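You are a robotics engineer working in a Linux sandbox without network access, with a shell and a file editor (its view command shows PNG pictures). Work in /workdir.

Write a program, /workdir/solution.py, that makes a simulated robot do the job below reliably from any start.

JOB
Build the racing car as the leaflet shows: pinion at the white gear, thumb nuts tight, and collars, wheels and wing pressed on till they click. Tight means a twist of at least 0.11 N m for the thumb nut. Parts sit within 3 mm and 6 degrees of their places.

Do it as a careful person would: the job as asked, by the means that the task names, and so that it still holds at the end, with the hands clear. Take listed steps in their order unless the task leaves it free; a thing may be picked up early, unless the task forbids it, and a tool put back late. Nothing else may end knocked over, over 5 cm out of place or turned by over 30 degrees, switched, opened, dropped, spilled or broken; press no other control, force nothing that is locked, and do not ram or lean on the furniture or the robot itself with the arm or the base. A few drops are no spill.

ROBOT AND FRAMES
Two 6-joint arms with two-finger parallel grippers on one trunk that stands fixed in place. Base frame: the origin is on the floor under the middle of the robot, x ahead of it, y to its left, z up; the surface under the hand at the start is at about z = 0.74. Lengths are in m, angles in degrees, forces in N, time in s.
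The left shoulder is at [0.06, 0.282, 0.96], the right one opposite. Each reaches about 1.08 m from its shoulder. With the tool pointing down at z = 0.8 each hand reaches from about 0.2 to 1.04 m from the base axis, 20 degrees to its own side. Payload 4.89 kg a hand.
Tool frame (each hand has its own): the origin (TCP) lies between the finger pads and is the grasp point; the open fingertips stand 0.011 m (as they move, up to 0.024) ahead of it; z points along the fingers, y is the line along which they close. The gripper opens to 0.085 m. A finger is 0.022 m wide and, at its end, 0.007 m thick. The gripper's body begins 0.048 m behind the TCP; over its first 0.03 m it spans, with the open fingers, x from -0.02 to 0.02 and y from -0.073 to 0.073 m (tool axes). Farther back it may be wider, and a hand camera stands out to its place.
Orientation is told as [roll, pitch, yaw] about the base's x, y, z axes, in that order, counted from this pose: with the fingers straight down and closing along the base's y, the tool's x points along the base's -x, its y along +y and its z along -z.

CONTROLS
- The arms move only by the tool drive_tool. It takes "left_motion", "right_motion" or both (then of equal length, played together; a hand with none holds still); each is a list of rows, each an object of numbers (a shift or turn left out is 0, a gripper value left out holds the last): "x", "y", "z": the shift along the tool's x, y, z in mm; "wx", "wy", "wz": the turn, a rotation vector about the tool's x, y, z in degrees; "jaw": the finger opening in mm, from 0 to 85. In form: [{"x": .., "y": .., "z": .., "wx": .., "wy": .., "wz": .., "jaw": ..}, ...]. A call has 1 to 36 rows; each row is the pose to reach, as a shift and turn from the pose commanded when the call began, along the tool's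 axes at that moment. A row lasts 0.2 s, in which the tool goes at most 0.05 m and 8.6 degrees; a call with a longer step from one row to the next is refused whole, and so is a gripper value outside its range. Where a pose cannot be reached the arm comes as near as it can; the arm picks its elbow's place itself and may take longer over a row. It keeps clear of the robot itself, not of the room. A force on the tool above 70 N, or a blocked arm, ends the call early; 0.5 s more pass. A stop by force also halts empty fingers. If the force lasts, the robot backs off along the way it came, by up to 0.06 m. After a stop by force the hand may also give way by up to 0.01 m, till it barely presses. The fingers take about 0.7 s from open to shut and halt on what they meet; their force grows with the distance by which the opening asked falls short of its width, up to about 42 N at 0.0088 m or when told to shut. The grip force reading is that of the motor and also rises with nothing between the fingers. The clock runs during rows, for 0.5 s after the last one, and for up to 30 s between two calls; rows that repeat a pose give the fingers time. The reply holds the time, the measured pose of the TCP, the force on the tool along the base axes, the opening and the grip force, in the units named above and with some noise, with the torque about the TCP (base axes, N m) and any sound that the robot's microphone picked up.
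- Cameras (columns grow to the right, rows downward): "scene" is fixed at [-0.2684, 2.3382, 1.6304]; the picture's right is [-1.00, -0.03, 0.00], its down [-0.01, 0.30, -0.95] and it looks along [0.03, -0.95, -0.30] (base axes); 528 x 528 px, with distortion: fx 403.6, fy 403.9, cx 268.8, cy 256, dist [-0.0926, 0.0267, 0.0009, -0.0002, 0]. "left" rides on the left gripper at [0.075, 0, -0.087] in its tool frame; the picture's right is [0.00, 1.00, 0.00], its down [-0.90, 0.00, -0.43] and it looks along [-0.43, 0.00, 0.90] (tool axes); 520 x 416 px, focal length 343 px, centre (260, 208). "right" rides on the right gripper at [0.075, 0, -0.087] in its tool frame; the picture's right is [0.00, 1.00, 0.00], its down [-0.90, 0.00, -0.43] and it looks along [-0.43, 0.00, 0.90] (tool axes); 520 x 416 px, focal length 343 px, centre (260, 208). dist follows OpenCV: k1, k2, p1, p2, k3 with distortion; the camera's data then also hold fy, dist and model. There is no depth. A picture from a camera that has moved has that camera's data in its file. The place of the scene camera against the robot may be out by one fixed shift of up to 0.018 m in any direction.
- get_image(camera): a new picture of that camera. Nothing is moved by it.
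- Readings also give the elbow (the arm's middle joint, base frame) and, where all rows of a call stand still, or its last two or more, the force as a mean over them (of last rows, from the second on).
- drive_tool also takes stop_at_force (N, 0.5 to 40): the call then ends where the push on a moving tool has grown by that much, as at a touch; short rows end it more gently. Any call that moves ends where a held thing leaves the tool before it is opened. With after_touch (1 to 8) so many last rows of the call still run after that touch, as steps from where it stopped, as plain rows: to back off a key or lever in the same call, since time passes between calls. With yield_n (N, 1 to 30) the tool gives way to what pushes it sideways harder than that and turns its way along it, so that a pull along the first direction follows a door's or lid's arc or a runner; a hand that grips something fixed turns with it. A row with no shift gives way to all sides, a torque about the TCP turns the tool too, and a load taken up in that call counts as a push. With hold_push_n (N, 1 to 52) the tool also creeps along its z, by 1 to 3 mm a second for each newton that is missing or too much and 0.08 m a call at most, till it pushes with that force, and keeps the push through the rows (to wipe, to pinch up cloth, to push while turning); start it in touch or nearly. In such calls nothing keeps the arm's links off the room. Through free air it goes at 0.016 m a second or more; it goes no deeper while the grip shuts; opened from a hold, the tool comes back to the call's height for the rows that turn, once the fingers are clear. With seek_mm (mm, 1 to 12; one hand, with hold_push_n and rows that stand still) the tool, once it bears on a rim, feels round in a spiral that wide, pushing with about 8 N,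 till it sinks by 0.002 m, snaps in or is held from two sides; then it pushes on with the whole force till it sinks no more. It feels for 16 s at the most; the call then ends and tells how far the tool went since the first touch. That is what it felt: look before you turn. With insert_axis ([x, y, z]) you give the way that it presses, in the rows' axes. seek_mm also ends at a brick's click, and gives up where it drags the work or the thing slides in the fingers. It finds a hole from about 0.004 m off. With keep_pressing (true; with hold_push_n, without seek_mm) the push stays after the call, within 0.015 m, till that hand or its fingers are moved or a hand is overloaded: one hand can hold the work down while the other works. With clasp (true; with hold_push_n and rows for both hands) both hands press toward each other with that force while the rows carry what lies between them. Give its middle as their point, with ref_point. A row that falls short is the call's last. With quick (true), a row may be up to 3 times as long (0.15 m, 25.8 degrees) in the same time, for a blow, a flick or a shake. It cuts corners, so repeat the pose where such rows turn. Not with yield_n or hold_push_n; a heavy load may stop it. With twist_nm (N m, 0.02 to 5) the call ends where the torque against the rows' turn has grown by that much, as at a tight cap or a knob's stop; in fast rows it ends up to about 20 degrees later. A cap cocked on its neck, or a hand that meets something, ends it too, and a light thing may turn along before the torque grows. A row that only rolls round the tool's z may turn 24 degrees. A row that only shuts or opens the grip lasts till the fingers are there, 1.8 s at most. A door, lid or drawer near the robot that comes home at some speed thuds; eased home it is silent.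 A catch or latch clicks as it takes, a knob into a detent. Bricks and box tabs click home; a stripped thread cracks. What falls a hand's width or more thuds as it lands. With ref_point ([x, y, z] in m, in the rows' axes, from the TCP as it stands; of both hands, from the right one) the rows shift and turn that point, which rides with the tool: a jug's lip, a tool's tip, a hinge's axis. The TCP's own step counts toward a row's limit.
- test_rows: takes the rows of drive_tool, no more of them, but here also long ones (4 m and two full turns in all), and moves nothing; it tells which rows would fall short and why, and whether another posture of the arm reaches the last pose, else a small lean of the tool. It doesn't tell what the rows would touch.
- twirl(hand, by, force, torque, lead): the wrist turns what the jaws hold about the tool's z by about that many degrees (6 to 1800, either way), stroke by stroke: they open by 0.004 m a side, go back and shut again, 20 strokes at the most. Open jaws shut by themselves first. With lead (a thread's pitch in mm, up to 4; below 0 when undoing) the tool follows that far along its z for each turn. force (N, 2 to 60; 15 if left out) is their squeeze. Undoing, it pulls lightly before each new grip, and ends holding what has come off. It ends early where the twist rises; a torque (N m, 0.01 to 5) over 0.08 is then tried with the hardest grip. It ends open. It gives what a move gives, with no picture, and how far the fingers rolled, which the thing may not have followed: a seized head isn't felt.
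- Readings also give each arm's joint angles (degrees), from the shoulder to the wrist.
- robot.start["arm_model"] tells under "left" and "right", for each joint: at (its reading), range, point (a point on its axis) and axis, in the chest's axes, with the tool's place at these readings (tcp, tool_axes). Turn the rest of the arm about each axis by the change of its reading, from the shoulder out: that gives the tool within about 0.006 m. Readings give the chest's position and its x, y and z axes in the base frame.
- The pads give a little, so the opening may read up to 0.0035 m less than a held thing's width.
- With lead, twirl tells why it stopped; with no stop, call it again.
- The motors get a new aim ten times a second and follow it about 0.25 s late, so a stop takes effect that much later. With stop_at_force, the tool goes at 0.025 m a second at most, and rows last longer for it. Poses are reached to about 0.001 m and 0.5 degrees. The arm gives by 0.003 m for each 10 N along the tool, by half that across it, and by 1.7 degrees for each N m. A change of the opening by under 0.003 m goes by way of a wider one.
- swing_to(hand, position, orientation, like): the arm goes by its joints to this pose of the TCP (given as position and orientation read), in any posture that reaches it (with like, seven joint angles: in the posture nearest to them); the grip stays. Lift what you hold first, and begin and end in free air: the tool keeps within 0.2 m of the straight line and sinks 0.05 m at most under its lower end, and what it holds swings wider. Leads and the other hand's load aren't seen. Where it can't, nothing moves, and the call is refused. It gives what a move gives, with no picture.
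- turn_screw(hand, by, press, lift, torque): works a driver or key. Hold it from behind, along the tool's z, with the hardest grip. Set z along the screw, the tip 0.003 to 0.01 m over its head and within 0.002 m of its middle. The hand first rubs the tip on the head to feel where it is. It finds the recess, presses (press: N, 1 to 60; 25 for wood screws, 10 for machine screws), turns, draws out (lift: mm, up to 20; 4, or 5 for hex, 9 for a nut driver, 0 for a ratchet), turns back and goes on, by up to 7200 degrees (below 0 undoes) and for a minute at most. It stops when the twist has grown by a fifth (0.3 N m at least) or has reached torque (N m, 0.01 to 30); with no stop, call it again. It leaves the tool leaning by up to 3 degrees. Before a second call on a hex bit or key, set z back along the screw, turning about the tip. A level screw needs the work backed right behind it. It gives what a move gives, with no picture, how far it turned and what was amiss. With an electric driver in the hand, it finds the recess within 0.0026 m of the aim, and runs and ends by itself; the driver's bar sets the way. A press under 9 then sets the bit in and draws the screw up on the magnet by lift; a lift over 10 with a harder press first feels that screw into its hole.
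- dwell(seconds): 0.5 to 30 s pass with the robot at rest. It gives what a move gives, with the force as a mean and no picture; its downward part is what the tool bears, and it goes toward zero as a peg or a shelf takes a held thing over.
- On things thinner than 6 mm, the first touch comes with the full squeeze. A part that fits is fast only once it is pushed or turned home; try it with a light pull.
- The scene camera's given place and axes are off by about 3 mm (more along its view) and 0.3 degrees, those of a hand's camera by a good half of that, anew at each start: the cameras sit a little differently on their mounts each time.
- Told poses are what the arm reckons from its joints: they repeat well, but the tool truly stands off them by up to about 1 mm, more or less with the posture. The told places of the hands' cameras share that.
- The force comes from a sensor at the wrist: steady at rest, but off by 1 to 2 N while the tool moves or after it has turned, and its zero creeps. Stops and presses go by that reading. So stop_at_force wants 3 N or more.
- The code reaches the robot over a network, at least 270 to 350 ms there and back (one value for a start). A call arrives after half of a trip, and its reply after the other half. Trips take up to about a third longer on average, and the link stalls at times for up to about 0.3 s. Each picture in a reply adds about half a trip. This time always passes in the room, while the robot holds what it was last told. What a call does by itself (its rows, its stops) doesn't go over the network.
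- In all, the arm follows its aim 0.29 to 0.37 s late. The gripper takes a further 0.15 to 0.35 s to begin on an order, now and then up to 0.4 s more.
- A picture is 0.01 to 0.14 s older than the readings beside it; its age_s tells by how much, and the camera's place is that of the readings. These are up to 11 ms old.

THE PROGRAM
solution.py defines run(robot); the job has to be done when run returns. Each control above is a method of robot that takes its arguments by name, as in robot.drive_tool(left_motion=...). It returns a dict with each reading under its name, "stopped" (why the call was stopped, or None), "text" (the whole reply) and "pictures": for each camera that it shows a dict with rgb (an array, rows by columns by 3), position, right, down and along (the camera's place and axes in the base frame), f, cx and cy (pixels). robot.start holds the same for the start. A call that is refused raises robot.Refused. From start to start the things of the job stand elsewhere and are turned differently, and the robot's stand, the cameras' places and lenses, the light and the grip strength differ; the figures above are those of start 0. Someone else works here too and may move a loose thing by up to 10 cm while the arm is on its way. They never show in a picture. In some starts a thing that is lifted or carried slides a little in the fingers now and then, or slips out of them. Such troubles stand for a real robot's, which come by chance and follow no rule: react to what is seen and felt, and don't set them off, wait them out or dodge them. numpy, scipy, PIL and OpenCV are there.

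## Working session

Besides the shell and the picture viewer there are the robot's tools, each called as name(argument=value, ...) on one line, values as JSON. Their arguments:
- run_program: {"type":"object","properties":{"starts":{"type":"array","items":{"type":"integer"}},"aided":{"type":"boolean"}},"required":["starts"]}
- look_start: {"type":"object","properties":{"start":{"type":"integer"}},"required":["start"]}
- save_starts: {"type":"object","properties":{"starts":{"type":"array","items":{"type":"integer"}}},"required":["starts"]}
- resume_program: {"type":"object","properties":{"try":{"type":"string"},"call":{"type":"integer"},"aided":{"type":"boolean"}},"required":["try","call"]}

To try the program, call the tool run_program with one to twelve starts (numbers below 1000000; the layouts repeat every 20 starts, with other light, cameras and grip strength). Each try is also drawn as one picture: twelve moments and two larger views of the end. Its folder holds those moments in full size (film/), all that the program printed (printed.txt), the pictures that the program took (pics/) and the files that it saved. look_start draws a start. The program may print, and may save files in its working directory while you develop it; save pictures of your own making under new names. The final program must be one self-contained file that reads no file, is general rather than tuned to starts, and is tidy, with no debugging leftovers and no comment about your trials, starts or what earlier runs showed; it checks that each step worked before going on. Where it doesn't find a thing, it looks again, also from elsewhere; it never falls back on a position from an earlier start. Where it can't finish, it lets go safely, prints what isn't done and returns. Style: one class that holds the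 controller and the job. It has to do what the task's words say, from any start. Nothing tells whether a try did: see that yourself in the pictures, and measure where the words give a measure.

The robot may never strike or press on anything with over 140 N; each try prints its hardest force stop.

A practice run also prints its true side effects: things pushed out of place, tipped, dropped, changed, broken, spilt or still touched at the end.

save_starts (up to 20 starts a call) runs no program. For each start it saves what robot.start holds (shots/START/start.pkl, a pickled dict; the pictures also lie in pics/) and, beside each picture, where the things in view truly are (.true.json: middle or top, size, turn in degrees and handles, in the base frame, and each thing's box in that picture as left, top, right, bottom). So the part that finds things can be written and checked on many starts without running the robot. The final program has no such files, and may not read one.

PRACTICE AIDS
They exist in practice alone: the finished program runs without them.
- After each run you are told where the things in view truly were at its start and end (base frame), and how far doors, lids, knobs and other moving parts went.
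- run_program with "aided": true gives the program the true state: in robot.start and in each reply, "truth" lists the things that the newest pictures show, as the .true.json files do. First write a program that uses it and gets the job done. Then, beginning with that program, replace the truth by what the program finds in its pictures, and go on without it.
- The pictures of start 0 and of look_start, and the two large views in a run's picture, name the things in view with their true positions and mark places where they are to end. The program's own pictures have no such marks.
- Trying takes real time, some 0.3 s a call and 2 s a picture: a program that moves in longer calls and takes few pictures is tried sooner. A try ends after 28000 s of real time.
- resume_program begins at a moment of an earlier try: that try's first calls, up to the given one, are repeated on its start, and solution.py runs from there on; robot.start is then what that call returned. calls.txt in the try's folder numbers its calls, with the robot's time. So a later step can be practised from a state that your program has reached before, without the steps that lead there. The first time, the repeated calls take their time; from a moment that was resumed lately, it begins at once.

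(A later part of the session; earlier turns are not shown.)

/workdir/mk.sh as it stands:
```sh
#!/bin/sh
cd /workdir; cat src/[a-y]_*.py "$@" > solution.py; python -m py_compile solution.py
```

```bash
cd /workdir && cat src/c_vision.py
```

```text
# ---------------------------------------------------------------- pictures

# Each colour, against the bench's own: log red/green, log blue/green, the range of its
# saturation (as a factor on these two), its spread, and the range of its log brightness.
PALETTE = np.array([
    (-0.03, 0.10, 0.3, 1.6, 0.13, -4.0, -0.75),  # BLACK
    (0.00, 0.07, 0.3, 1.5, 0.09, -1.7, -0.35),   # GREY
    (-0.03, 0.06, 0.0, 1.8, 0.10, -0.7, 1.0),    # WHITE
    (1.20, -0.14, 0.5, 1.3, 0.16, -1.3, 0.7),    # RED
    (0.66, -0.92, 0.5, 1.6, 0.20, -1.3, 0.6),    # ORANGE
    (0.13, -0.54, 0.5, 1.5, 0.11, -1.3, 0.7),    # BRASS
    (0.12, -1.55, 0.5, 1.6, 0.20, -1.5, 0.2),    # YELLOW
    (-0.65, -0.19, 0.5, 1.8, 0.13, -1.3, 0.5),   # GREEN
    (-0.80, 0.30, 0.7, 1.8, 0.12, -1.1, 0.6),    # CYAN
    (-0.55, 0.47, 0.6, 1.7, 0.11, -1.3, 0.3),    # BLUE
    (0.52, 0.92, 0.5, 1.3, 0.17, -1.2, 0.6),     # PURPLE
    (-0.02, 0.02, -1.5, 1.5, 0.06, -0.4, 0.5),   # BENCH
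    (-0.31, 0.17, 0.7, 1.3, 0.06, -0.7, 0.4),    # BLUE_MAT
    (-0.38, -0.10, 0.7, 1.3, 0.06, -0.6, 0.4),   # GREEN_MAT
], np.float32)
DIRECTIONS = 8
NEUTRAL = 90


def likeness(tints, colours):
    """How well, from 0 to 1, tints (log red/green, log blue/green, log brightness) suit colours."""
    a, b, value = np.moveaxis(tints, -1, 0)
    to_a, to_b, pale, vivid, spread, dark, bright = np.moveaxis(PALETTE[colours], -1, 0)
    saturation = np.clip((a * to_a + b * to_b) / (to_a ** 2 + to_b ** 2), pale, vivid)
    off_hue = ((a - saturation * to_a) ** 2 + (b - saturation * to_b) ** 2) / spread ** 2
    return np.exp(-0.5 * (off_hue + ((value - np.clip(value, dark, bright)) / 0.15) ** 2))


def bench_white(pictures):
    """The bench's colour for one camera: the common tint that has the blue mat's beside it."""
    pixels = np.vstack([cv2.blur(picture["rgb"], (3, 3))[:250:2, ::2].reshape(-1, 3) for picture in pictures]) + 1.0
    a, b = np.log(pixels[:, ::2] / pixels[:, 1:2]).T
    counts = cv2.GaussianBlur(np.histogram2d(a, b, 100, [(-1, 1)] * 2)[0], (0, 0), 2.5) + 1
    both = counts * np.roll(counts, (20, -11), (0, 1))
    bench_a, bench_b = np.array(np.unravel_index(both.argmax(), both.shape)) * 0.02 - 0.99
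    bench = pixels[np.hypot(a - bench_a, b - bench_b) < 0.08]
    return np.median(bench[bench[:, 1] >= 0.6 * np.percentile(bench[:, 1], 85)], 0).astype(np.float32)


def make_view(picture, tool, mount, jaw, white):
    """A hand camera's picture with its pose, its tints and the pixels that the gripper leaves free."""
    tone = cv2.GaussianBlur(picture["rgb"].astype(np.float32), (0, 0), 0.6) / white
    logs = np.log(np.where(picture["rgb"] > 243, tone.max(2, keepdims=True), tone) + 0.04)
    view = SimpleNamespace(pose=tool @ mount, focal=picture["f"], tone=tone,
                           centre=np.array([picture["cx"], picture["cy"]]) - 0.5,
                           tints=np.dstack([logs[..., ::2] - logs[..., 1:2], logs.max(2)]),
                           free=np.zeros(tone.shape[:2], np.uint8), maps=None)
    view.free[3:-3, 3:-3] = 1
    for solid in gripper_shape(round(jaw)).solids[:6]:
        outline = silhouette(view, apply(tool, solid))
        cv2.fillConvexPoly(view.free, outline, 0)
        cv2.polylines(view.free, [outline], True, 0, 6)
    return view


def project(view, points):
    """Pixels of points, and the points in the camera's frame."""
    local = (points - view.pose[:3, 3]) @ view.pose[:3, :3]
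    return local[..., :2] / np.maximum(local[..., 2:], 5) * view.focal + view.centre, local


def silhouette(view, points):
    return cv2.convexHull(np.clip(project(view, points)[0], -20000, 20000).round().astype(np.int32))


def ground(view, pixels, height):
    """Where the rays of these pixels meet a level."""
    rays = np.insert((pixels - view.centre) / view.focal, 2, 1, axis=-1) @ view.pose[:3, :3].T
    return view.pose[:3, 3] + rays * (height - view.pose[2, 3]) / np.minimum(rays[..., 2:], -0.05)


def pixel_index(view, pixels):
    rows, columns = view.free.shape
    return (np.clip(pixels[..., 1] + 0.5, 0, rows - 1).astype(np.int32),
            np.clip(pixels[..., 0] + 0.5, 0, columns - 1).astype(np.int32))


def unhidden(points, eye, others):
    """Which points none of the other (shape, pose) pairs hides from the eye."""
    seen = np.ones(len(points), bool)
    rays = (points - eye) / np.linalg.norm(points - eye, axis=1, keepdims=True)
    for shape, pose in others:
        towards = pose[:3, 3] - eye
        near = np.flatnonzero(seen & (towards @ towards - (rays @ towards) ** 2 < (shape.radius + 1) ** 2))
        if len(near):
            back = inverse(pose)
            seen[near] = ~hides(shape, apply(back, points[near] - 1.5 * rays[near]), apply(back, eye), 0.6)
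    return seen


def in_sight(view, points, others):
    """Which points lie in the picture, behind neither the gripper nor other things."""
    seen = view.free[pixel_index(view, project(view, points)[0])] > 0
    seen[seen] = unhidden(points[seen], view.pose[:3, 3], others)
    return seen


def visible_edges(view, shape, pose, others):
    """Indices of the edge samples in sight, which are outline, and their share of all that face the eye."""
    index, outline = edges_seen(shape, apply(inverse(pose), view.pose[:3, 3]), 1500)
    seen = in_sight(view, apply(pose, shape.edge[index]), others)
    return index[seen], outline[seen], seen.sum() / max(len(seen), 1)


def edge_normals(view, local, along):
    normals = np.cross(local, along @ view.pose[:3, :3])[:, :2]
    return normals / (np.linalg.norm(normals, axis=1, keepdims=True) + 1e-9)


def match_edges(view, shape, pose, index, reach):
    """Looks across each model edge for the picture's edge.

    Gives the offsets in pixels, their weights, and how the offsets change as the points move.
    """
    pixels, local = project(view, apply(pose, shape.edge[index]))
    normals = edge_normals(view, local, shape.edge_along[index] @ pose[:3, :3].T)
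    steps = np.arange(-reach - 1, reach + 1.01, 0.5)
    across = pixels[:, None] + steps[:, None] * normals[:, None]
    profile = sum(cv2.remap(view.tone, (across + side * normals[:, None, ::-1] * [1, -1]).astype(np.float32),
                            None, cv2.INTER_CUBIC, borderMode=cv2.BORDER_REPLICATE) for side in (-1, 0, 1)) / 3
    slope = np.linalg.norm(profile[:, 2:] - profile[:, :-2], axis=2)
    before, peak, after = slope[:, :-2], slope[:, 1:-1], slope[:, 2:]
    offsets = steps[2:-2] + np.clip(0.25 * (before - after) / np.minimum(before - 2 * peak + after, -1e-6), -1, 1)
    weights = ((peak > before) & (peak >= after)) * peak ** 2 / (peak ** 2 + 0.07 ** 2)
    best = np.arange(len(index)), np.argmax(weights * np.sqrt(peak) * np.exp(-(offsets / reach) ** 2), 1)
    change = np.c_[normals, -np.sum(normals * local[:, :2], 1) / local[:, 2]] * view.focal / local[:, 2:]
    return offsets[best], weights[best], change @ view.pose[:3, :3].T


def fit(views, shape, pose, spread, others=(), axes=np.eye(4), reach=3):
    """Moves a pose till the shape's edges lie on those of the pictures.

    The spread tells how far it may shift along, and turn about, each of the axes.
    """
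    stiffness = 1 / (np.array(spread, float) + 1e-4) ** 2
    frame, moved = axes[:3, :3], np.zeros(6)
    for stage, search in enumerate((reach, reach, max(reach // 2, 2), 2, 2, 1.5, 1.5)):
        if stage in (0, 3):
            sights = [(view, visible_edges(view, shape, pose, others)[0]) for view in views]
        normal, gradient = np.diag(stiffness), -stiffness * moved
        for view, index in sights:
            if len(index) > 8:
                offsets, weights, change = match_edges(view, shape, pose, index, search)
                weights = weights / (1 + (offsets / (0.4 * search)) ** 2) ** 2 * min(1, 60 / len(index))
                levers = np.radians(np.cross(shape.edge[index] @ pose[:3, :3].T, change))
                jacobian = np.c_[change @ frame, levers @ frame]
                normal = normal + jacobian.T @ (jacobian * weights[:, None])
                gradient = gradient + jacobian.T @ (weights * offsets)
        step = np.linalg.solve(normal, gradient)
        moved += step
        pose = shift(*(pose[:3, 3] + frame @ step[:3])) @ turn(*(frame @ step[3:])) @ shift(*-pose[:3, 3]) @ pose
    return pose


def agreement(view, shape, pose, others=()):
    """How well, from 0 to 1, a picture shows the shape's edges and colours there, and the share in sight."""
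    index, outline, share = visible_edges(view, shape, pose, others)
    skin = skin_seen(shape, apply(inverse(pose), view.pose[:3, 3]), 400)
    skin = skin[in_sight(view, apply(pose, shape.skin[skin]), others)]
    if len(index) < 12 or len(skin) < 8:
        return 0.0, 0.0
    offsets, weights, _ = match_edges(view, shape, pose, index, 2)
    slack = 0.8 + 0.4 * view.focal / np.linalg.norm(pose[:3, 3] - view.pose[:3, 3])
    edges = np.average(weights * np.exp(-(offsets / slack) ** 2), weights=np.where(outline, 1, 0.4))
    colours = shape.skin_colour[skin]
    like = likeness(view.tints[pixel_index(view, project(view, apply(pose, shape.skin[skin]))[0])], colours)
    return edges * np.average(like, weights=np.bincount(colours)[colours] ** -0.5), share


def verdict(views, shape, pose, others=()):
    """The agreement over all pictures, with more say for those that show much of it from near."""
    scores, says = [0.0], [0.05]
    for view in views:
        score, share = agreement(view, shape, pose, others)
        scores.append(score)
        says.append(share ** 2 * 450 / np.linalg.norm(pose[:3, 3] - view.pose[:3, 3]))
    return np.average(scores, weights=says)


def find_mount(pictures):
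    """The camera's true pose on the gripper, from where its pictures show the open fingers."""
    blend = {**pictures[0], "rgb": np.mean([picture["rgb"] for picture in pictures], 0)}
    view = make_view(blend, np.eye(4), CAMERA, OPEN, np.float32(170))
    view.free[:] = 1
    view.free[378:] = view.free[318:, :108] = view.free[318:, -108:] = 0
    index, outline, _ = visible_edges(view, OPEN_FINGERS, np.eye(4), ())
    rim_only = SimpleNamespace(**{**vars(OPEN_FINGERS), "edge_sharp": False})
    index = index[outline]
    local = project(view, rim_only.edge[index])[1]
    normals = edge_normals(view, local, rim_only.edge_along[index])
    outward = (rim_only.side_a + rim_only.side_b)[index] @ CAMERA[:3, :3]
    normals *= np.sign(np.sum(np.cross(local, rim_only.edge_along[index] @ CAMERA[:3, :3]) * outward, 1))[:, None]
    trials = np.mgrid[-4.5:4.6:0.5, -4.5:4.6:0.5, -9:9.1].reshape(3, -1).T @ CAMERA[:3, :3].T
    pixels = project(view, rim_only.edge[index] + trials[:, None])[0]
    outside, inside = (cv2.remap(view.tints[..., 2], (pixels + side * normals).astype(np.float32), None,
                                 cv2.INTER_LINEAR) for side in (1.5, -1.5))
    rough = shift(*trials[np.mean(outside - inside, 1).argmax()])
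    return inverse(fit([view], rim_only, rough, (2, 2, 2, 0.15, 0.15, 0.15))) @ CAMERA


def cue_maps(view):
    """One map for each colour, then one for each direction of edges."""
    if view.maps is None:
        maps = [cv2.GaussianBlur(likeness(view.tints, colour), (0, 0), 1.0) for colour in range(ANY)]
        by_column, by_row = (cv2.Sobel(view.tone, -1, *order) / 8 for order in ((1, 0), (0, 1)))
        for angle in np.arange(DIRECTIONS) * np.pi / DIRECTIONS:
            cos, sin = np.float32([np.cos(angle), np.sin(angle)])
            slope = np.maximum(np.linalg.norm(cos * by_column + sin * by_row, axis=2)
                               - np.linalg.norm(cos * by_row - sin * by_column, axis=2), 0)
            maps.append(cv2.GaussianBlur(slope / (slope + 0.1), (0, 0), 1.0) * 1.4)
        view.maps = np.where(view.free > 0, np.minimum(maps, 1) * 255, NEUTRAL).astype(np.uint8)
    return view.maps


def sweep(view, shape, pose, shifts):
    """The best of many shifts of one pose by the picture's cue maps, as (score, pose)."""
    eye, maps = apply(inverse(pose), view.pose[:3, 3]), cue_maps(view)
    (index, outline), skin = edges_seen(shape, eye, 160), skin_seen(shape, eye, 120)
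    if not len(index) or not len(skin):
        return 0.0, pose
    edge, colours = apply(pose, shape.edge[index]), shape.skin_colour[skin]
    normals = edge_normals(view, project(view, edge)[1], shape.edge_along[index] @ pose[:3, :3].T)
    directions = ANY + np.round(heading(normals.T) / 180 * DIRECTIONS).astype(int) % DIRECTIONS
    scores = 1.0
    for points, layers, weights in ((edge, directions, np.where(outline, 1, 0.4)),
                                    (apply(pose, shape.skin[skin]), colours, np.bincount(colours)[colours] ** -0.5)):
        rows, columns = pixel_index(view, project(view, points + shifts[:, None])[0])
        scores = scores * (maps[layers, rows, columns] @ weights) / (255 * weights.sum())
    return scores.max(), shift(*shifts[scores.argmax()]) @ pose


def level_grid(half, step):
    steps = np.arange(-round(half / step), round(half / step) + 1) * step
    return np.array([(x, y, 0.0) for x in steps for y in steps if np.hypot(x, y) <= half + step / 2])


def blobs(view, colour, height, others):
    """Patches of a colour that no known thing explains, as (place on that level, area)."""
    maps = cue_maps(view)
    if colour == WHITE:
        print_marks = cv2.morphologyEx(view.tints[..., 2], cv2.MORPH_BLACKHAT, np.ones((7, 7)))
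        paper = cv2.medianBlur(np.maximum(maps[WHITE], maps[BENCH]), 11) > 150
        patches = cv2.GaussianBlur(np.float32((print_marks > 0.1) & paper), (0, 0), 4) > 0.17
    else:
        patches = (maps[colour] > 90) & (maps[colour] > maps[BENCH:ANY].max(0))
    patches = cv2.morphologyEx(patches * view.free, cv2.MORPH_CLOSE, np.ones((3, 3)))
    for shape, pose in others:
        for solid in shape.solids:
            outline = silhouette(view, apply(pose, solid))
            cv2.fillConvexPoly(patches, outline, 0)
            cv2.polylines(patches, [outline], True, 0, 3)
    patches = cv2.morphologyEx(patches, cv2.MORPH_OPEN, np.ones((5, 5) if colour <= WHITE else (2, 2)))
    _, _, stats, middles = cv2.connectedComponentsWithStats(patches)
    places = ground(view, middles[1:], height)
    return zip(places, stats[1:, cv2.CC_STAT_AREA] * (project(view, places)[1][:, 2] / view.focal) ** 2)


def on_bench(place):
    return 230 < place[0] < 1070 and -800 < place[1] < 600


def find_car(views):
    """The best pose of the chassis and its score; the search starts from the orange motor cradle."""
    best, tried = (0.0, None), []
    seeds = [(area, place, view) for view in views for place, area in blobs(view, ORANGE, PLATE_Z + 6, ())
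             if 700 < area < 4500 and on_bench(place)]
    for _, place, view in sorted(seeds, key=lambda seed: abs(seed[0] - 1900)):
        if sum(np.linalg.norm(place - other) < 40 for other in tried) >= 2:
            continue
        tried.append(place)
        rough = [sweep(view, CHASSIS, shift(*place) @ turn(z=yaw) @ shift(0, -80, -6), level_grid(20, 4))
                 for yaw in range(0, 360, 5)]
        pose = max(rough, key=first)[1]
        pose = max((sweep(view, CHASSIS, pose @ turn(z=yaw), level_grid(4.5, 1.5)) for yaw in range(-2, 3)), key=first)[1]
        for reach in (5, 3):
            pose = fit(views, CHASSIS, pose, (5, 5, 0.3, 0, 0, 2), reach=reach)
        best = max(best, (verdict(views, CHASSIS, pose), pose), key=first)
    return best


def first(pair):
    return pair[0]


def veiled(view, place, radius, others):
    """The view with neutral cues wherever other things hide the level around a place."""
    middle, local = project(view, place)
    half = int(min(radius * view.focal / max(local[2], 50), 200))
    pixels = (middle + np.mgrid[-half:half:2, -half:half:2].reshape(2, -1).T).round()
    hidden = np.zeros_like(view.free)
    hidden[pixel_index(view, pixels)] = ~unhidden(ground(view, pixels, place[2]), view.pose[:3, 3], others)
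    maps = np.where(cv2.dilate(hidden, np.ones((5, 5))), np.uint8(NEUTRAL), cue_maps(view))
    return SimpleNamespace(**{**vars(view), "maps": maps})


def poses_near(views, view, shape, rests, place, others):
    """The likeliest poses, with their scores, of a shape that rests on the bench near a place in one view."""
    view = veiled(view, place, shape.radius + 25, others)
    step = max(2.2 * np.linalg.norm(place - view.pose[:3, 3]) / view.focal, 0.04 * shape.radius)
    swing = min(np.degrees(1.6 * step / shape.radius), 15)
    grid = level_grid(min(0.5 * shape.radius + 6, 24), step)
    rough = [(*sweep(view, shape, shift(*place[:2]) @ turn(z=yaw) @ rest, grid), period)
             for rest, period in rests for yaw in np.arange(0, period or 1, swing)]
    found = []
    while rough and len(found) < 2 + len(rests):
        score, start, period = max(rough, key=first)
        rough = [other for other in rough if other[0] > 0.7 * score
                 and (gap(other[1], start)[1] > 25 or abs(other[1][2, 3] - start[2, 3]) > 1)]
        pose = fit(views, shape, start, (4, 4, 0, 0, 0, 8 if period else 0), others, reach=4)
        found.append((verdict(views, shape, pose, others), pose))
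    return found


def find_parts(views, kind, rests, others, wanted):
    """Poses, with their scores, in which parts of a kind are lying on the bench."""
    found, shape = [], kind.shape
    height = np.mean([rest[2, 3] for rest, _ in rests])
    seeds = [(place, view) for view in views for colour in kind.keys
             for place, area in blobs(view, colour, height, others)
             if kind.area[0] < area < kind.area[1] and on_bench(place) and wanted(place)]
    tried = []
    for place, view in sorted(seeds, key=lambda seed: np.linalg.norm(seed[0] - seed[1].pose[:3, 3])):
        sure = [pose[:3, 3] for score, pose in found if score > 1.5 * kind.least]
        if sum(np.linalg.norm(place - other) < 0.4 * shape.radius + 5 for other in tried + 2 * sure) < 4:
            tried.append(place)
            found += poses_near(views, view, shape, rests, place, others)
    return credible(found, kind, others)


def credible(found, kind, others):
    return [(score, pose) for score, pose in found
            if score > kind.least and not any(overlap(kind.shape, pose, *other) for other in others)]


def resemblance(view, maps, shape, rotations, places):
    """For many poses, roughly how well the cue maps of a view suit the shape."""
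    def cues(points, layers):
        pixels = project(view, points @ rotations.transpose(0, 2, 1) + places[:, None])[0]
        return maps[(layers, *pixel_index(view, pixels))] / 255

    def facing(points, normals):
        return eyes @ normals.T > np.sum(points * normals, 1)

    eyes = np.einsum("nij,ni->nj", rotations, view.pose[:3, 3] - places)
    skin = thinned(np.flatnonzero(shape.skin_colour != ANY), 160)
    colours = shape.skin_colour[skin]
    shown = facing(shape.skin[skin], shape.skin_normal[skin]) * np.bincount(colours)[colours] ** -0.5
    edge = thinned(np.flatnonzero(np.sum(shape.side_a * shape.side_b, 1) < 0.8), 160)
    outline = facing(shape.edge[edge], shape.side_a[edge]) != facing(shape.edge[edge], shape.side_b[edge])
    normals = np.cross(shape.edge[edge] - eyes[:, None], shape.edge_along[edge]) @ (view.pose[:3, :3].T @ rotations).mT
    directions = ANY + np.round(heading(normals.T).T / 180 * DIRECTIONS).astype(int) % DIRECTIONS
    return (np.average(cues(shape.skin[skin], colours), 1, shown + 1e-6)
            * (0.15 + np.average(cues(shape.edge[edge], directions), 1, outline + 1e-6)))


def find_askew(views, kind, place, others):
    """Poses, with their scores, of a part that has come to lie near a place, on the car or against anything else."""
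    shape, maps, random = kind.shape, [], np.random.default_rng(0)
    for view in views:
        maps.append(cue_maps(view).copy())
        for other, pose in others:
            for solid, colour in zip(other.solids, other.colours):
                if colour != ANY:
                    cv2.fillConvexPoly(maps[-1][colour], silhouette(view, apply(pose, solid)), NEUTRAL)
        maps[-1] = np.minimum(maps[-1], cue_maps(view))

    def scored(rotations, places):
        return sum(resemblance(*pair, shape, rotations, places) for pair in zip(views, maps))

    count = 20000
    lies = np.array([rest[:3, :3] for rest, _ in kind.rests[:1] * 4 + ON_SIDES + ON_TOP])
    rotations = Rotation.from_rotvec(np.outer(random.uniform(0, 2 * np.pi, count), EZ)).as_matrix() @ random.choice(lies, count)
    places = np.c_[random.normal(place[:2], 45, (count, 2)), random.uniform(TABLE_Z + 4, PLATE_Z + 55, count)]
    scores = np.concatenate([scored(*batch) for batch in zip(np.split(rotations, 20), np.split(places, 20))])
    for count, step in ((1200, 5), (500, 3.5), (250, 2), (120, 1)):
        best = np.argsort(-scores)[:count]
        rotations, places, scores = rotations[best], places[best], scores[best]
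        for _ in range(25):
            turned = Rotation.from_rotvec(random.normal(0, step / shape.radius, (count, 3)) * 1.5).as_matrix() @ rotations
            moved = places + random.normal(0, 0.5 * step, (count, 3))
            new = scored(turned, moved)
            better = new > scores
            rotations[better], places[better], scores[better] = turned[better], moved[better], new[better]
    starts, found = [], []
    for index in np.argsort(-scores):
        start = shift(*places[index])
        start[:3, :3] = rotations[index]
        if len(starts) < 12 and all(np.hypot(*gap(start, other)) > 15 for other in starts):
            starts.append(start)
            pose = fit(views, shape, fit(views, shape, start, (3, 3, 3, 8, 8, 8), others, reach=5), (1, 1, 1, 4, 4, 4), others)
            found.append((verdict(views, shape, pose, others), pose))
    return credible(found, kind, others)


def axle_hole_contrast(view, shape, pose):
    """How many times rougher the middle of the wheel's face towards the camera looks than the rest of it."""
    face = np.sign(apply(inverse(pose), view.pose[:3, 3])[0]) * shape.corners[:, 0].max()
    disc = level_grid(11, 0.5)[:, ::-1]
    brightness = np.log(view.tone[pixel_index(view, project(view, apply(pose, disc + face * EX))[0])].sum(1) + 0.1)
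    _, y, z = disc.T
    middle, around = np.hypot(y, z) < 3.5, np.hypot(y, z) > 6
    terms = np.c_[np.ones(len(y)), y, z, y * y, y * z, z * z]
    rough = (brightness - terms @ np.linalg.lstsq(terms[around], brightness[around], rcond=None)[0]) ** 2
    return np.sqrt(rough[middle].mean() / (rough[around].mean() + 0.015 ** 2))


def facing_right(views, shape, pose, expected, others):
    """The wheel's pose with its x pointing from the flat face, which has the axle hole, to the dished one."""
    votes = 0.1 * pose[:3, 0] @ expected[:3, 0]
    for view in views:
        eye = apply(inverse(pose), view.pose[:3, 3])
        if abs(eye[0]) - 15 > 0.25 * np.linalg.norm(eye) and visible_edges(view, shape, pose, others)[2] > 0.8:
            flat_side = axle_hole_contrast(view, shape, pose) > 2.8
            votes += (1 if flat_side == (eye[0] < 0) else -1) * 300 / np.linalg.norm(eye)
    return pose if votes > 0 else pose @ turn(z=180)


def find_in_hand(view, shape, tool, in_hand):
    """The pose of a held part in the tool's frame; it may have slid or turned between the pads."""
    expected = tool @ in_hand
    steady = fit([view], shape, expected, (1, 0.4, 0.4, 0.3, 1, 0.5), axes=tool, reach=4)
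    slides = (level_grid(12, 1)[:, [0, 2, 1]] + 5 * EZ) @ tool[:3, :3].T
    pivot = tool @ shift(*in_hand[:3, 3])
    rough = max((sweep(view, shape, pivot @ turn(y=angle) @ inverse(pivot) @ expected, slides)
                 for angle in range(-24, 25, 3)), key=first)[1]
    slid = fit([view], shape, rough, (2, 0.4, 2, 0.3, 4, 0.5), axes=tool, reach=4)
    has_slid = agreement(view, shape, slid)[0] > 1.1 * agreement(view, shape, steady)[0] + 0.02
    return inverse(tool) @ (slid if has_slid else steady)


def overlap(shape, pose, other_shape, other_pose):
    inner = 0.9 * shape.skin[shape.skin_colour != ANY]
    return (gap(pose, other_pose)[0] < shape.radius + other_shape.radius
            and np.mean(distance(other_shape, apply(inverse(other_pose) @ pose, inner)) < 0) > 0.03)
```

```bash
cd /workdir && cat src/d_plan.py; cat fin.py; cat st.sh
```

```text
# ---------------------------------------------------------------- the leaflet's steps

DOWN = turn(y=180)


def pinch(width, beyond, headings=(0, 180), centre=(0, 0, 0), rolls=(0,), cost=0.0, aside=(), proper=True):
    """Ways to grip across one width of a part, as (cost, width, proper, tool pose in the part's frame, twice).

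    The fingers close along the part's y, turned by a heading about its z and by a roll about its x.
    They lean about that line, and their tips reach beyond the centre by one of the given lengths.
    Grips aside of the centre or askew aren't proper: they only bring a part to a better spot.
    Fingers that come askew turn the part square as they close, which gives the second pose.
    """
    variants = [(0, 0)] + [(along, 0) for along in aside] + [(0, askew) for askew in (-25, -10, 10, 25) if aside]
    return [(cost + rank + 0.12 * abs(lean) + 0.06 * abs(roll - rolls[0]) + 0.08 * abs(along) + 0.25 * abs(askew),
             width, proper and not (along or askew),
             *(shift(*centre) @ turn(x=roll) @ shift(*turn(z=yaw % 180)[:3, 0] * along) @ turn(z=yaw) @ turn(x=angle)
               @ DOWN @ turn(y=lean) @ shift(z=depth - tip_depth(width)) for angle in (askew, 0)))
            for yaw in headings for roll in rolls for rank, depth in enumerate(beyond) for along, askew in variants
            for lean in (*range(-180, 180, 15), -8, 8, -22, 22, -38, 38, -52, 52)]


def by_faces(thickness, beyond, aside, height=0):
    return pinch(thickness, beyond, centre=(0, 0, height), rolls=(-90,), cost=2, aside=aside, proper=False)


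def by_corners(width, angle, beyond):
    return pinch(width, beyond, (angle, -angle, 180 + angle, 180 - angle), cost=4, aside=(-6, -3, 3, 6), proper=False)


def make_kind(name, keys, area, least, period, grips, tumbles=(), leanings=(), round_about=None, chock=0,
              two_faced=False, reversible=False):
    """A kind of part: how it may lie on the bench, how to find it there, and how to grip it.

    It is sought by patches of its key colours with an area in the given range, and has to reach
    the least score.  Upright, it looks the same again after a turn by the period (0: by any turn).
    The tumbles are its other ways to lie, with their periods; each can be turned into an earlier one,
    or into one of the leanings, from which it settles upright.  A two-faced part looks the same
    upside down, but only a reversible one also fits that way.
    """
    def grounded(pose):
        return shift(z=TABLE_Z - lowest(SHAPES[name], pose)) @ pose

    symmetries = [np.eye(4)]
    if round_about is not None:
        symmetries = [turn(*(round_about * angle)) for angle in range(0, 360, 15)]
    elif period == 180:
        symmetries.append(turn(z=180))
    if reversible:
        symmetries += [turn(x=180) @ symmetry for symmetry in symmetries]
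    rolls = [turn(x=angle) for angle in range(0, 360, 1 if round_about is EX else 180 if two_faced else 360)]
    rests = [(grounded(pose), period) for pose, period in [(np.eye(4), period), *tumbles]]
    stages = [rests[0][0], *map(grounded, leanings), *map(first, rests[1:])]
    if chock:
        rests.insert(0, (shift(z=chock) @ stages[0], period))
    costs, widths, proper, reaches, holds = map(np.array, zip(*grips))
    return SimpleNamespace(name=name, shape=SHAPES[name], keys=keys, area=area, least=least, rests=rests,
                           stages=np.array(stages), is_wheel=bool(chock), two_faced=two_faced,
                           symmetries=np.array(symmetries), rolls=np.array(rolls),
                           grips=reaches, holds=holds, grip_costs=costs, grip_widths=widths, proper=proper)


def righted(kind, pose, up=EZ):
    """Of the poses in which a part looks the same, the one whose z is nearest to up."""
    return max(pose @ kind.rolls, key=lambda twin: twin[:3, 2] @ up)


ACROSS, ALL_ROUND = (90, 270), range(0, 360, 30)
ON_SIDES = [(turn(x=90), 360), (turn(x=-90), 360), (turn(y=90), 360), (turn(y=-90), 360)]
ON_END, ON_TOP = [(turn(y=-90), 0)], [(turn(x=180), 360)]
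RING = dict(tumbles=[(turn(x=90), 180), (turn(x=180), 0)], round_about=EZ, two_faced=True)
SLAB = dict(tumbles=ON_SIDES[:1] + [(turn(x=180), 180)], leanings=[turn(x=45), turn(y=70)])
WHEEL_GRIPS = [grip for yaw, cost in ((0, 0), (180, 2))
               for grip in pinch(44, (8,), (yaw,), rolls=(0, -15, 15, -30, 30), cost=cost)]
END_PLATE_GRIPS = [grip for x in (-56, 56) for width, roll in ((34.6, 0), (26, 90))
                   for grip in pinch(width, (10, 6, 2, -1), centre=(x, 0, 0), rolls=(roll,), cost=3, proper=False)]
KINDS = {kind.name: kind for kind in (
    make_kind("motor", [PURPLE], (300, 2500), 0.22, 360, pinch(35.5, (3.5,), rolls=(7,), aside=(-15, 15)),
              ON_END, round_about=EX),
    make_kind("wing", [RED], (1200, 5500), 0.27, 360,
              pinch(32, (6,), centre=(0, -0.7, 6), rolls=(0, 14), aside=(-40, -20, 20, 40)) + END_PLATE_GRIPS,
              ON_SIDES[::-1] + [(turn(x=169.2), 360)]),
    make_kind("brace", [RED], (700, 3500), 0.33, 180,
              pinch(16, (1.2, -0.4, -1.8, -3.2), aside=(-45, -25, 25, 45)) + by_faces(11, (4, 0, -3), (-15, 15), 3), **SLAB),
    make_kind("receiver", [GREEN], (80, 1100), 0.27, 360,
              pinch(20, (2, 0, -2), aside=(-14, -7, 7, 14))
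              + pinch(26, (2, 0, -2), ACROSS, cost=0.5, aside=(-12, -6, 6, 12))
              + by_corners(31.5, 52, (5, 2)), ON_SIDES + ON_TOP),
    make_kind("controller", [BLUE], (80, 1600), 0.2, 180,
              pinch(28, (3.5, 1.5, 0), aside=(-18, -12, -6, 6, 12, 18))
              + pinch(32, (3.5, 1.5, 0), ACROSS, cost=0.2, aside=(-16, -11, -6, 6, 11, 16))
              + by_corners(41.5, 49, (5, 2)), ON_SIDES[::2] + ON_TOP),
    make_kind("collar", [CYAN], (30, 400), 0.26, 0, pinch(14, (2.6, 1, -0.4, -1.6), ALL_ROUND), **RING),
    make_kind("nut", [BRASS], (60, 500), 0.3, 0, pinch(17, (2.6, 1, -0.4, -1.6), ALL_ROUND), **RING),
    make_kind("wide", [BLACK], (600, 3200), 0.33, 180, WHEEL_GRIPS, ON_END, round_about=EX, chock=3),
    make_kind("narrow", [BLACK], (500, 2500), 0.33, 180, WHEEL_GRIPS, ON_END, round_about=EX, chock=3),
    make_kind("servo", [RED, GREY], (40, 1300), 0.2, 360, pinch(36, (3, 0, -2), ACROSS, aside=(-10, -5, 5, 10))
              + pinch(15.5, (3, 0, -3), aside=(-12, -6, 6, 12), proper=False),
              ON_SIDES + [(turn(x=180) @ turn(y=11.6), 360)]),
    make_kind("bumper", [GREY], (1000, 4500), 0.33, 180,
              pinch(28, (4, 2, 0), aside=(-34, -18, 18, 34)) + by_faces(14.8, (4, -2, -7), (-34, -18, 18, 34)),
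              ON_SIDES[:1], [turn(x=45)], two_faced=True, reversible=True),
    make_kind("battery", [WHITE], (250, 6000), 0.33, 180,
              pinch(47, (2, 0), centre=(-33, 0, 0), aside=(-10, 33)) + by_faces(18, (-5, -13), (-25, 25)), **SLAB),
)}


def make_step(name, seat, entry, force=7, fastening=None, way=-EZ):
    """A part's seat in the car's frame, how far from there it first engages, and the push and way that put it on."""
    facing = turn(z=180) if way[0] > 0 else np.eye(4)
    return SimpleNamespace(kind=KINDS[name], seat=shift(*seat) @ facing, entry=entry, force=force,
                           fastening=fastening, way=way)


STEPS = [
    make_step("motor", (0, 80, 19.2), 10),
    make_step("controller", (20.3, -24, 10), 4),
    make_step("receiver", (-20.8, -24, 7.3), 4),
    make_step("servo", (0, -60, 13), 6.3),
    make_step("battery", (0, 26, 9), 5.2),
    make_step("brace", (0, 26, 20.5), 15),
    *[make_step("nut", (55 * side, 26, 28), 10, fastening="screw") for side in (1, -1)],
    make_step("bumper", (0, -122, 7.4), 38, 3),
    *[make_step("collar", (22 * side, -122, 20), 22, 3, "click") for side in (1, -1)],
    *[make_step("narrow", (69.5 * side, -91, 15), 14, 12, "click", -side * EX) for side in (1, -1)],
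    *[make_step("wide", (65 * side, 105, 15), 14, 12, "click", -side * EX) for side in (1, -1)],
    make_step("wing", (0, 129.1, 54.6), 10, 6, "click"),
]
SNUG_NM = 0.14
FIRM_NM = 0.26
PITCH = 0.8


# ---------------------------------------------------------------- reach and clearance

SIDES = {"left": 1, "right": -1}
LONGEST_STRETCH = 803
STEEPEST = 62


def posture(hand, tools):
    """For tool poses: the arm's bearing, the stretch and height of its forearm's end, and the wrist's roll."""
    wrist = tools[..., :3, 3] - 242 * tools[..., :3, 2] - (60, 420 * SIDES[hand], 960)
    offset = np.arcsin(np.minimum(134 / np.hypot(wrist[..., 0], wrist[..., 1]), 1))
    bearing = np.arctan2(wrist[..., 1], wrist[..., 0]) + SIDES[hand] * offset
    ahead = np.stack([np.cos(bearing), np.sin(bearing), 0 * bearing], -1)
    link = np.cross(tools[..., :3, 2], np.cross(EZ, ahead))
    link /= np.linalg.norm(link, axis=-1, keepdims=True) + 1e-9
    end = wrist - 100 * link
    roll = np.arctan2(-np.sum(tools[..., :3, 1] * link, -1), -np.sum(tools[..., :3, 0] * link, -1))
    return SimpleNamespace(bearing=np.degrees(bearing), stretch=np.hypot(np.sum(end * ahead, -1), end[..., 2]),
                           height=end[..., 2] + 960, roll=np.degrees(roll))


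def slant(tools):
    return np.degrees(np.arccos(np.clip(-tools[..., 2, 2], -1, 1)))


def effort(hand, tools, steepest=STEEPEST):
    """How awkward tool poses are for an arm; infinite where it can't take them, or not clear of the bench."""
    arm = posture(hand, tools)
    able = ((arm.stretch > 170) & (arm.stretch < LONGEST_STRETCH) & (np.abs(arm.roll) < 168)
            & (arm.height > TABLE_Z + 115) & (slant(tools) < steepest) & (SIDES[hand] * tools[..., 1, 3] > -230))
    return np.where(able, arm.stretch / 200 + np.maximum(arm.stretch - 760, 0) / 25
                    + np.maximum(260 - arm.stretch, 0) / 40 + (arm.roll / 130) ** 2 + 0.05 * slant(tools), np.inf)


def within_reach(hand, tool):
    """The tool pose, drawn in towards the shoulder as far as needed."""
    for _ in range(3):
        arm = posture(hand, tool)
        tool = shift(*turn(z=arm.bearing)[:3, 0] * min(0, LONGEST_STRETCH + 6 - arm.stretch)) @ tool
    return tool


def glide(hand, waypoints, step):
    """Poses through the waypoints, for which the wrist never rolls through the end of its range."""
    knots = []
    for tool in waypoints:
        lean = np.cross(-EZ, tool[:3, 2])
        lean *= slant(tool) / (np.linalg.norm(lean) + 1e-9)
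        arm = posture(hand, tool)
        yaw = heading((turn(*-lean) @ tool @ DOWN)[:3, 0])
        knots.append(np.r_[tool[:3, 3], lean[:2], yaw + 360 * round((arm.bearing + arm.roll - yaw) / 360)])
    path = []
    for a, b in zip(knots, knots[1:]):
        count = int(np.ceil(max(np.linalg.norm((b - a)[:3]) / step, np.linalg.norm((b - a)[3:]) / 7) - 0.01))
        path += [shift(*at[:3]) @ turn(*at[3:5]) @ turn(z=at[5]) @ DOWN for at in np.linspace(a, b, count + 1)[1:]]
    return [pose for a, b in zip([waypoints[0]] + path, path) for pose in between(a, b, step + 1, 7.8)]


def clearance(shape, pose, others):
    """The least distance from a shape to other (shape, pose) pairs, up to 30."""
    least, back = 30.0, inverse(pose)
    for other, other_pose in others:
        if gap(pose, other_pose)[0] < min(shape.radius, 170) + other.radius + 30:
            points = apply(back @ other_pose, other.points)
            points = points[np.all((points > shape.corners.min(0) - least) & (points < shape.corners.max(0) + least), 1)]
            if len(points):
                least = min(least, distance(shape, points).min())
    return least


def room_for(loads, tool, others):
    """The clearance of (shape, pose in the tool's frame) pairs with the tool at this pose."""
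    return min(clearance(shape, tool @ pose, others) for shape, pose in loads)


def finger_room(tool, jaws, others):
    """The gripper's clearance at each of these openings, also a little way back; negative if it is in the bench."""
    shapes = [gripper_shape(round(jaw)) for jaw in jaws]
    if lowest(shapes[0], tool) < TABLE_Z + 1:
        return -1.0
    room = 30.0
    for shape, back in [(shapes[0], 0), (shapes[1], 0), (shapes[1], 20), (shapes[1], 45)]:
        room = min(room, clearance(shape, tool @ shift(z=-back), others))
        if room < 0:
            break
    return room


def purchase(shape, grip, width):
    """How far inside the rims of both pads a part bears on them; zero if something on it juts into their way."""
    x, y, z = apply(inverse(grip), shape.points).T
    side, tip = 11 - np.abs(x), tip_depth(width) - z
    inside = np.min([side, tip, 0.7 * (side + tip) - 2], 0)
    juts = np.abs(y) > width / 2 + 3.5
    if (inside[juts] > -1.5).any():
        return 0.0
    y, inside = y[~juts], inside[~juts]
    return min(inside[y > y.max() - 2].max(), inside[y < y.min() + 2].max())


def plan_grip(kind, pose, goals, others, steepest=STEEPEST, relay=False, present=None):
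    """The easiest way to take a part where it lies and set it at one of the goals, or None.

    A grip in line with the present (hand, tool) is preferred.
    """
    picks = pose @ kind.symmetries[:, None] @ kind.grips
    places = shift(z=5 * relay) @ np.array(goals)[:, None] @ kind.holds
    setting = {hand: effort(hand, places, steepest) for hand in HANDS}
    options, rooms, best = [], {}, None
    for hand in HANDS:
        costs = effort(hand, picks) + kind.grip_costs + setting[hand].min(0) + np.where(kind.proper | relay, 0, np.inf)
        costs[1:] += 0.5
        if present and present[0] == hand:
            costs -= 1.5 * (np.sum(picks[..., :3, :3] * present[1][:3, :3], (2, 3)) > 2.98)
        options += [(costs[index], hand, *index) for index in zip(*np.nonzero(np.isfinite(costs)))]

    def room(tool, *jaws):
        key = (jaws, *tool[:3].round(2).ravel())
        if key not in rooms:
            rooms[key] = finger_room(tool, jaws, others)
        return rooms[key]

    for cost, hand, symmetry, grip in sorted(options):
        if best and cost >= best.cost:
            break
        width, tool, efforts = kind.grip_widths[grip], picks[symmetry, grip], setting[hand][:, grip]
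        hold = 7 if kind.proper[grip] else purchase(kind.shape, kind.holds[grip], width)
        if hold < 2.4 or room(tool, width, width + 6) < 0.8:
            continue
        goal = next((goals[index] for index in np.argsort(efforts)
                     if np.isfinite(efforts[index]) and room(places[index, grip], width, width + 5) > 0.3), None)
        for spare, penalty in ((14, 0), (6, 1.5)):
            free = room(tool, width, width + spare)
            total = cost + penalty + 0.6 * max(0, 5 - free) + 2 * max(0, 7 - hold)
            if goal is not None and free > 0.8 and (not best or total < best.cost):
                best = SimpleNamespace(cost=total, hand=hand, tool=tool, width=width, opening=width + spare,
                                       shape=kind.shape, in_hand=inverse(kind.holds[grip]), goal=goal, relay=relay,
                                       upside_down=False)
    if best:
        best.way_out = way_out(loads_of(best), best.tool, others)
    return best if best and best.way_out else None


def loads_of(grip):
    return [(gripper_shape(round(grip.width)), np.eye(4)), (grip.shape, grip.in_hand)]


def way_out(loads, tool, others):
    """Tool poses that draw the loads out from under whatever overhangs them and then lift them, or None."""
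    def room(x, y, z):
        return room_for(loads, shift(x, y, z) @ tool, others)

    needed = min(room(0, 0, 2), 1.3) - 0.3
    ways, visited = [(0, [(0, 0, 2)])], {(0, 0)}
    while ways:
        cost, way = heapq.heappop(ways)
        x, y, z = way[-1]
        if all(room(x, y, z + rise) > (3 if x or y else needed) for rise in range(6, 60, 7)):
            return [shift(*at) @ tool for at in way + [(x, y, z + rise) for rise in range(4, 21, 4)]]
        for dx, dy in itertools.product((-4, 0, 4), repeat=2):
            if (x + dx, y + dy) not in visited and len(way) < 22:
                visited.add((x + dx, y + dy))
                free, at = max((room(*at), at) for at in ((x + dx, y + dy, z + dz) for dz in (0, 2, 4)))
                if free > needed:
                    heapq.heappush(ways, (cost + np.hypot(dx, dy) * (1 + 4 / max(free, 0.5)), way + [at]))
    return None


def plan_route(hand, here, goal, loads, others, step):
    """Tool poses up, over and down to the goal that keep the loads clear of the car and the leaflet."""
    routes = []
    for pull, rise in itertools.product((0, 60, 150), (0, 15, 30, 50, 80)):
        ends = []
        for tool in (here, goal):
            low = min(lowest(shape, tool @ pose) for shape, pose in loads)
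            ends.append(within_reach(hand, shift(z=max(0, TABLE_Z + 60 + rise - low)) @ tool))
        nearer = [shift(x=-np.clip(end[0, 3] - 500, 0, pull)) @ end for end in ends]
        needed = min(18, *(room_for(loads, shift(z=150) @ tool, others) - 1 for tool in (here, goal)))
        spare = min(room_for(loads, tool, others) for tool in [ends[0], *glide(hand, [ends[0], *nearer, ends[1]], 20)])
        routes.append((spare, glide(hand, [here, ends[0], *nearer, ends[1], goal], step) + [goal]))
        if spare > needed:
            break
    return max(routes, key=first)[1]


VIEWPOINTS = np.array([turn(z=yaw) @ DOWN @ turn(y=lean) @ CAMERA
                       for yaw in range(0, 360, 20) for lean in (-30, -15, 0, 15, 45)])


def plan_look(place, reach, others, eyes):
    """The easiest (hand, tool pose) whose camera has a clear sight of a place, from elsewhere than the given eyes."""
    cameras = shift(*place) @ VIEWPOINTS @ shift(z=-reach)
    tools = cameras @ inverse(CAMERA)
    sameness = sum(8 * np.exp(-(np.linalg.norm(cameras[:, :3, 3] - eye, axis=1) / (0.6 * reach)) ** 2) for eye in eyes)
    options = [(cost, hand, index) for hand in HANDS for index, cost in enumerate(effort(hand, tools) + sameness)]
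    best = np.inf, None
    for cost, hand, index in sorted(options):
        if cost >= best[0]:
            break
        cost += 14 * np.mean(~unhidden(place + level_grid(16, 8), cameras[index, :3, 3], others))
        if cost < best[0] and finger_room(tools[index], (OPEN, OPEN), others) > 20:
            best = cost, (hand, tools[index])
    return best[1]


def bare_ground(view):
    """Where a picture shows the blue mat, or the bench's colour in patches too wide to be a chock."""
    bench, mat = cue_maps(view)[[BENCH, BLUE_MAT]]
    bench = cv2.morphologyEx(cv2.medianBlur(bench, 9), cv2.MORPH_OPEN, np.ones((41, 41)))
    return cv2.medianBlur(np.maximum(cv2.dilate(bench, np.ones((5, 5))), mat), 9) > 120


def free_spots(views, near, radius, others):
    """Places, nearest first, where the pictures show bare ground for this far around, with room for a hand."""
    disc, grounds = level_grid(radius + 8, 4), [bare_ground(view) for view in views]
    spots = [np.array([x, y, TABLE_Z]) for x in range(390, 860, 25) for y in range(-500, 501, 25)]
    for spot in sorted(spots, key=lambda spot: np.linalg.norm(spot - near)):
        bare = [seen[pixel_index(view, project(view, spot + disc)[0])] for view, seen in zip(views, grounds)]
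        if np.any(bare, 0).mean() > 0.99 and all(
                np.linalg.norm((apply(pose, shape.points) - spot)[:, :2], axis=1).min() > max(radius + 15, 45)
                for shape, pose in others):
            yield spot


def next_try(misses):
    """The likeliest offset of an opening, across and along the camera's sight, given those at which it was missed."""
    offsets = level_grid(3.5, 0.25)[:, :2]
    chance = np.exp(-np.linalg.norm(offsets / (0.9, 1.5), axis=1))
    for miss in misses:
        chance *= 1 - 0.9 * np.exp(-np.sum((offsets - miss) ** 2, 1) / 0.8 ** 2)
    return offsets[chance.argmax()]


from dv import *
import re
MID={'motor':(5.7,0,0),'servo':(0,-3,2.3),'brace':(0,0,3)}
rows=[]
for pat in sys.argv[1:]:
  for r in sorted(glob.glob(f'runs/{pat}_*')):
    s=int(r.split('start')[1]);car=tcar(s);got={}
    for f in sorted(glob.glob(r+'/v*.pkl'),key=lambda f:int(re.findall(r'v(\d+)',f)[-1])):
        d=pickle.load(open(f,'rb'))
        for k,P,kn,st in d['parts']:
            if st is not None:
                c=[t for t in d['truth'] if KN.get(t['name'])==k]
                for t in c:
                    e=apply(inverse(car),np.array(t['centre'])*1000)-apply(STEPS[st].seat,np.array(MID.get(k,(0,0,0.))))
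                    if np.linalg.norm(e)<20: got[st]=np.r_[e,(t['yaw']+45)%90-45,(t['tilt']+45)%90-45]
    print(r,'car est',d['car'][:3,3]-car[:3,3])
    rows.append(got)
for i,st in enumerate(STEPS):
    a=np.array([g[i] for g in rows if i in g])
    if len(a): print(st.kind.name,len(a),'mean',a.mean(0).round(1),'min',a.min(0).round(1),'max',a.max(0).round(1))
#!/bin/sh
# st.sh run step-name occurrence [all]
awk -v n="$2" -v k="$3" '/^==/{f=0} $0=="== "n{c++; if(c==k)f=1} f' /workdir/runs/$1/log.txt | sed "s/, 'stopped in row.*//" | if [ -z "$4" ]; then grep -v '^     #'; else cat; fi | cut -c1-200
```

```bash
cd /workdir && ./mk.sh dev_base.py && df -h . | tail -1 && du -sh runs
```

```text
/dev/vda        252G  6.9G   75G   9% /
5.3G	runs
```

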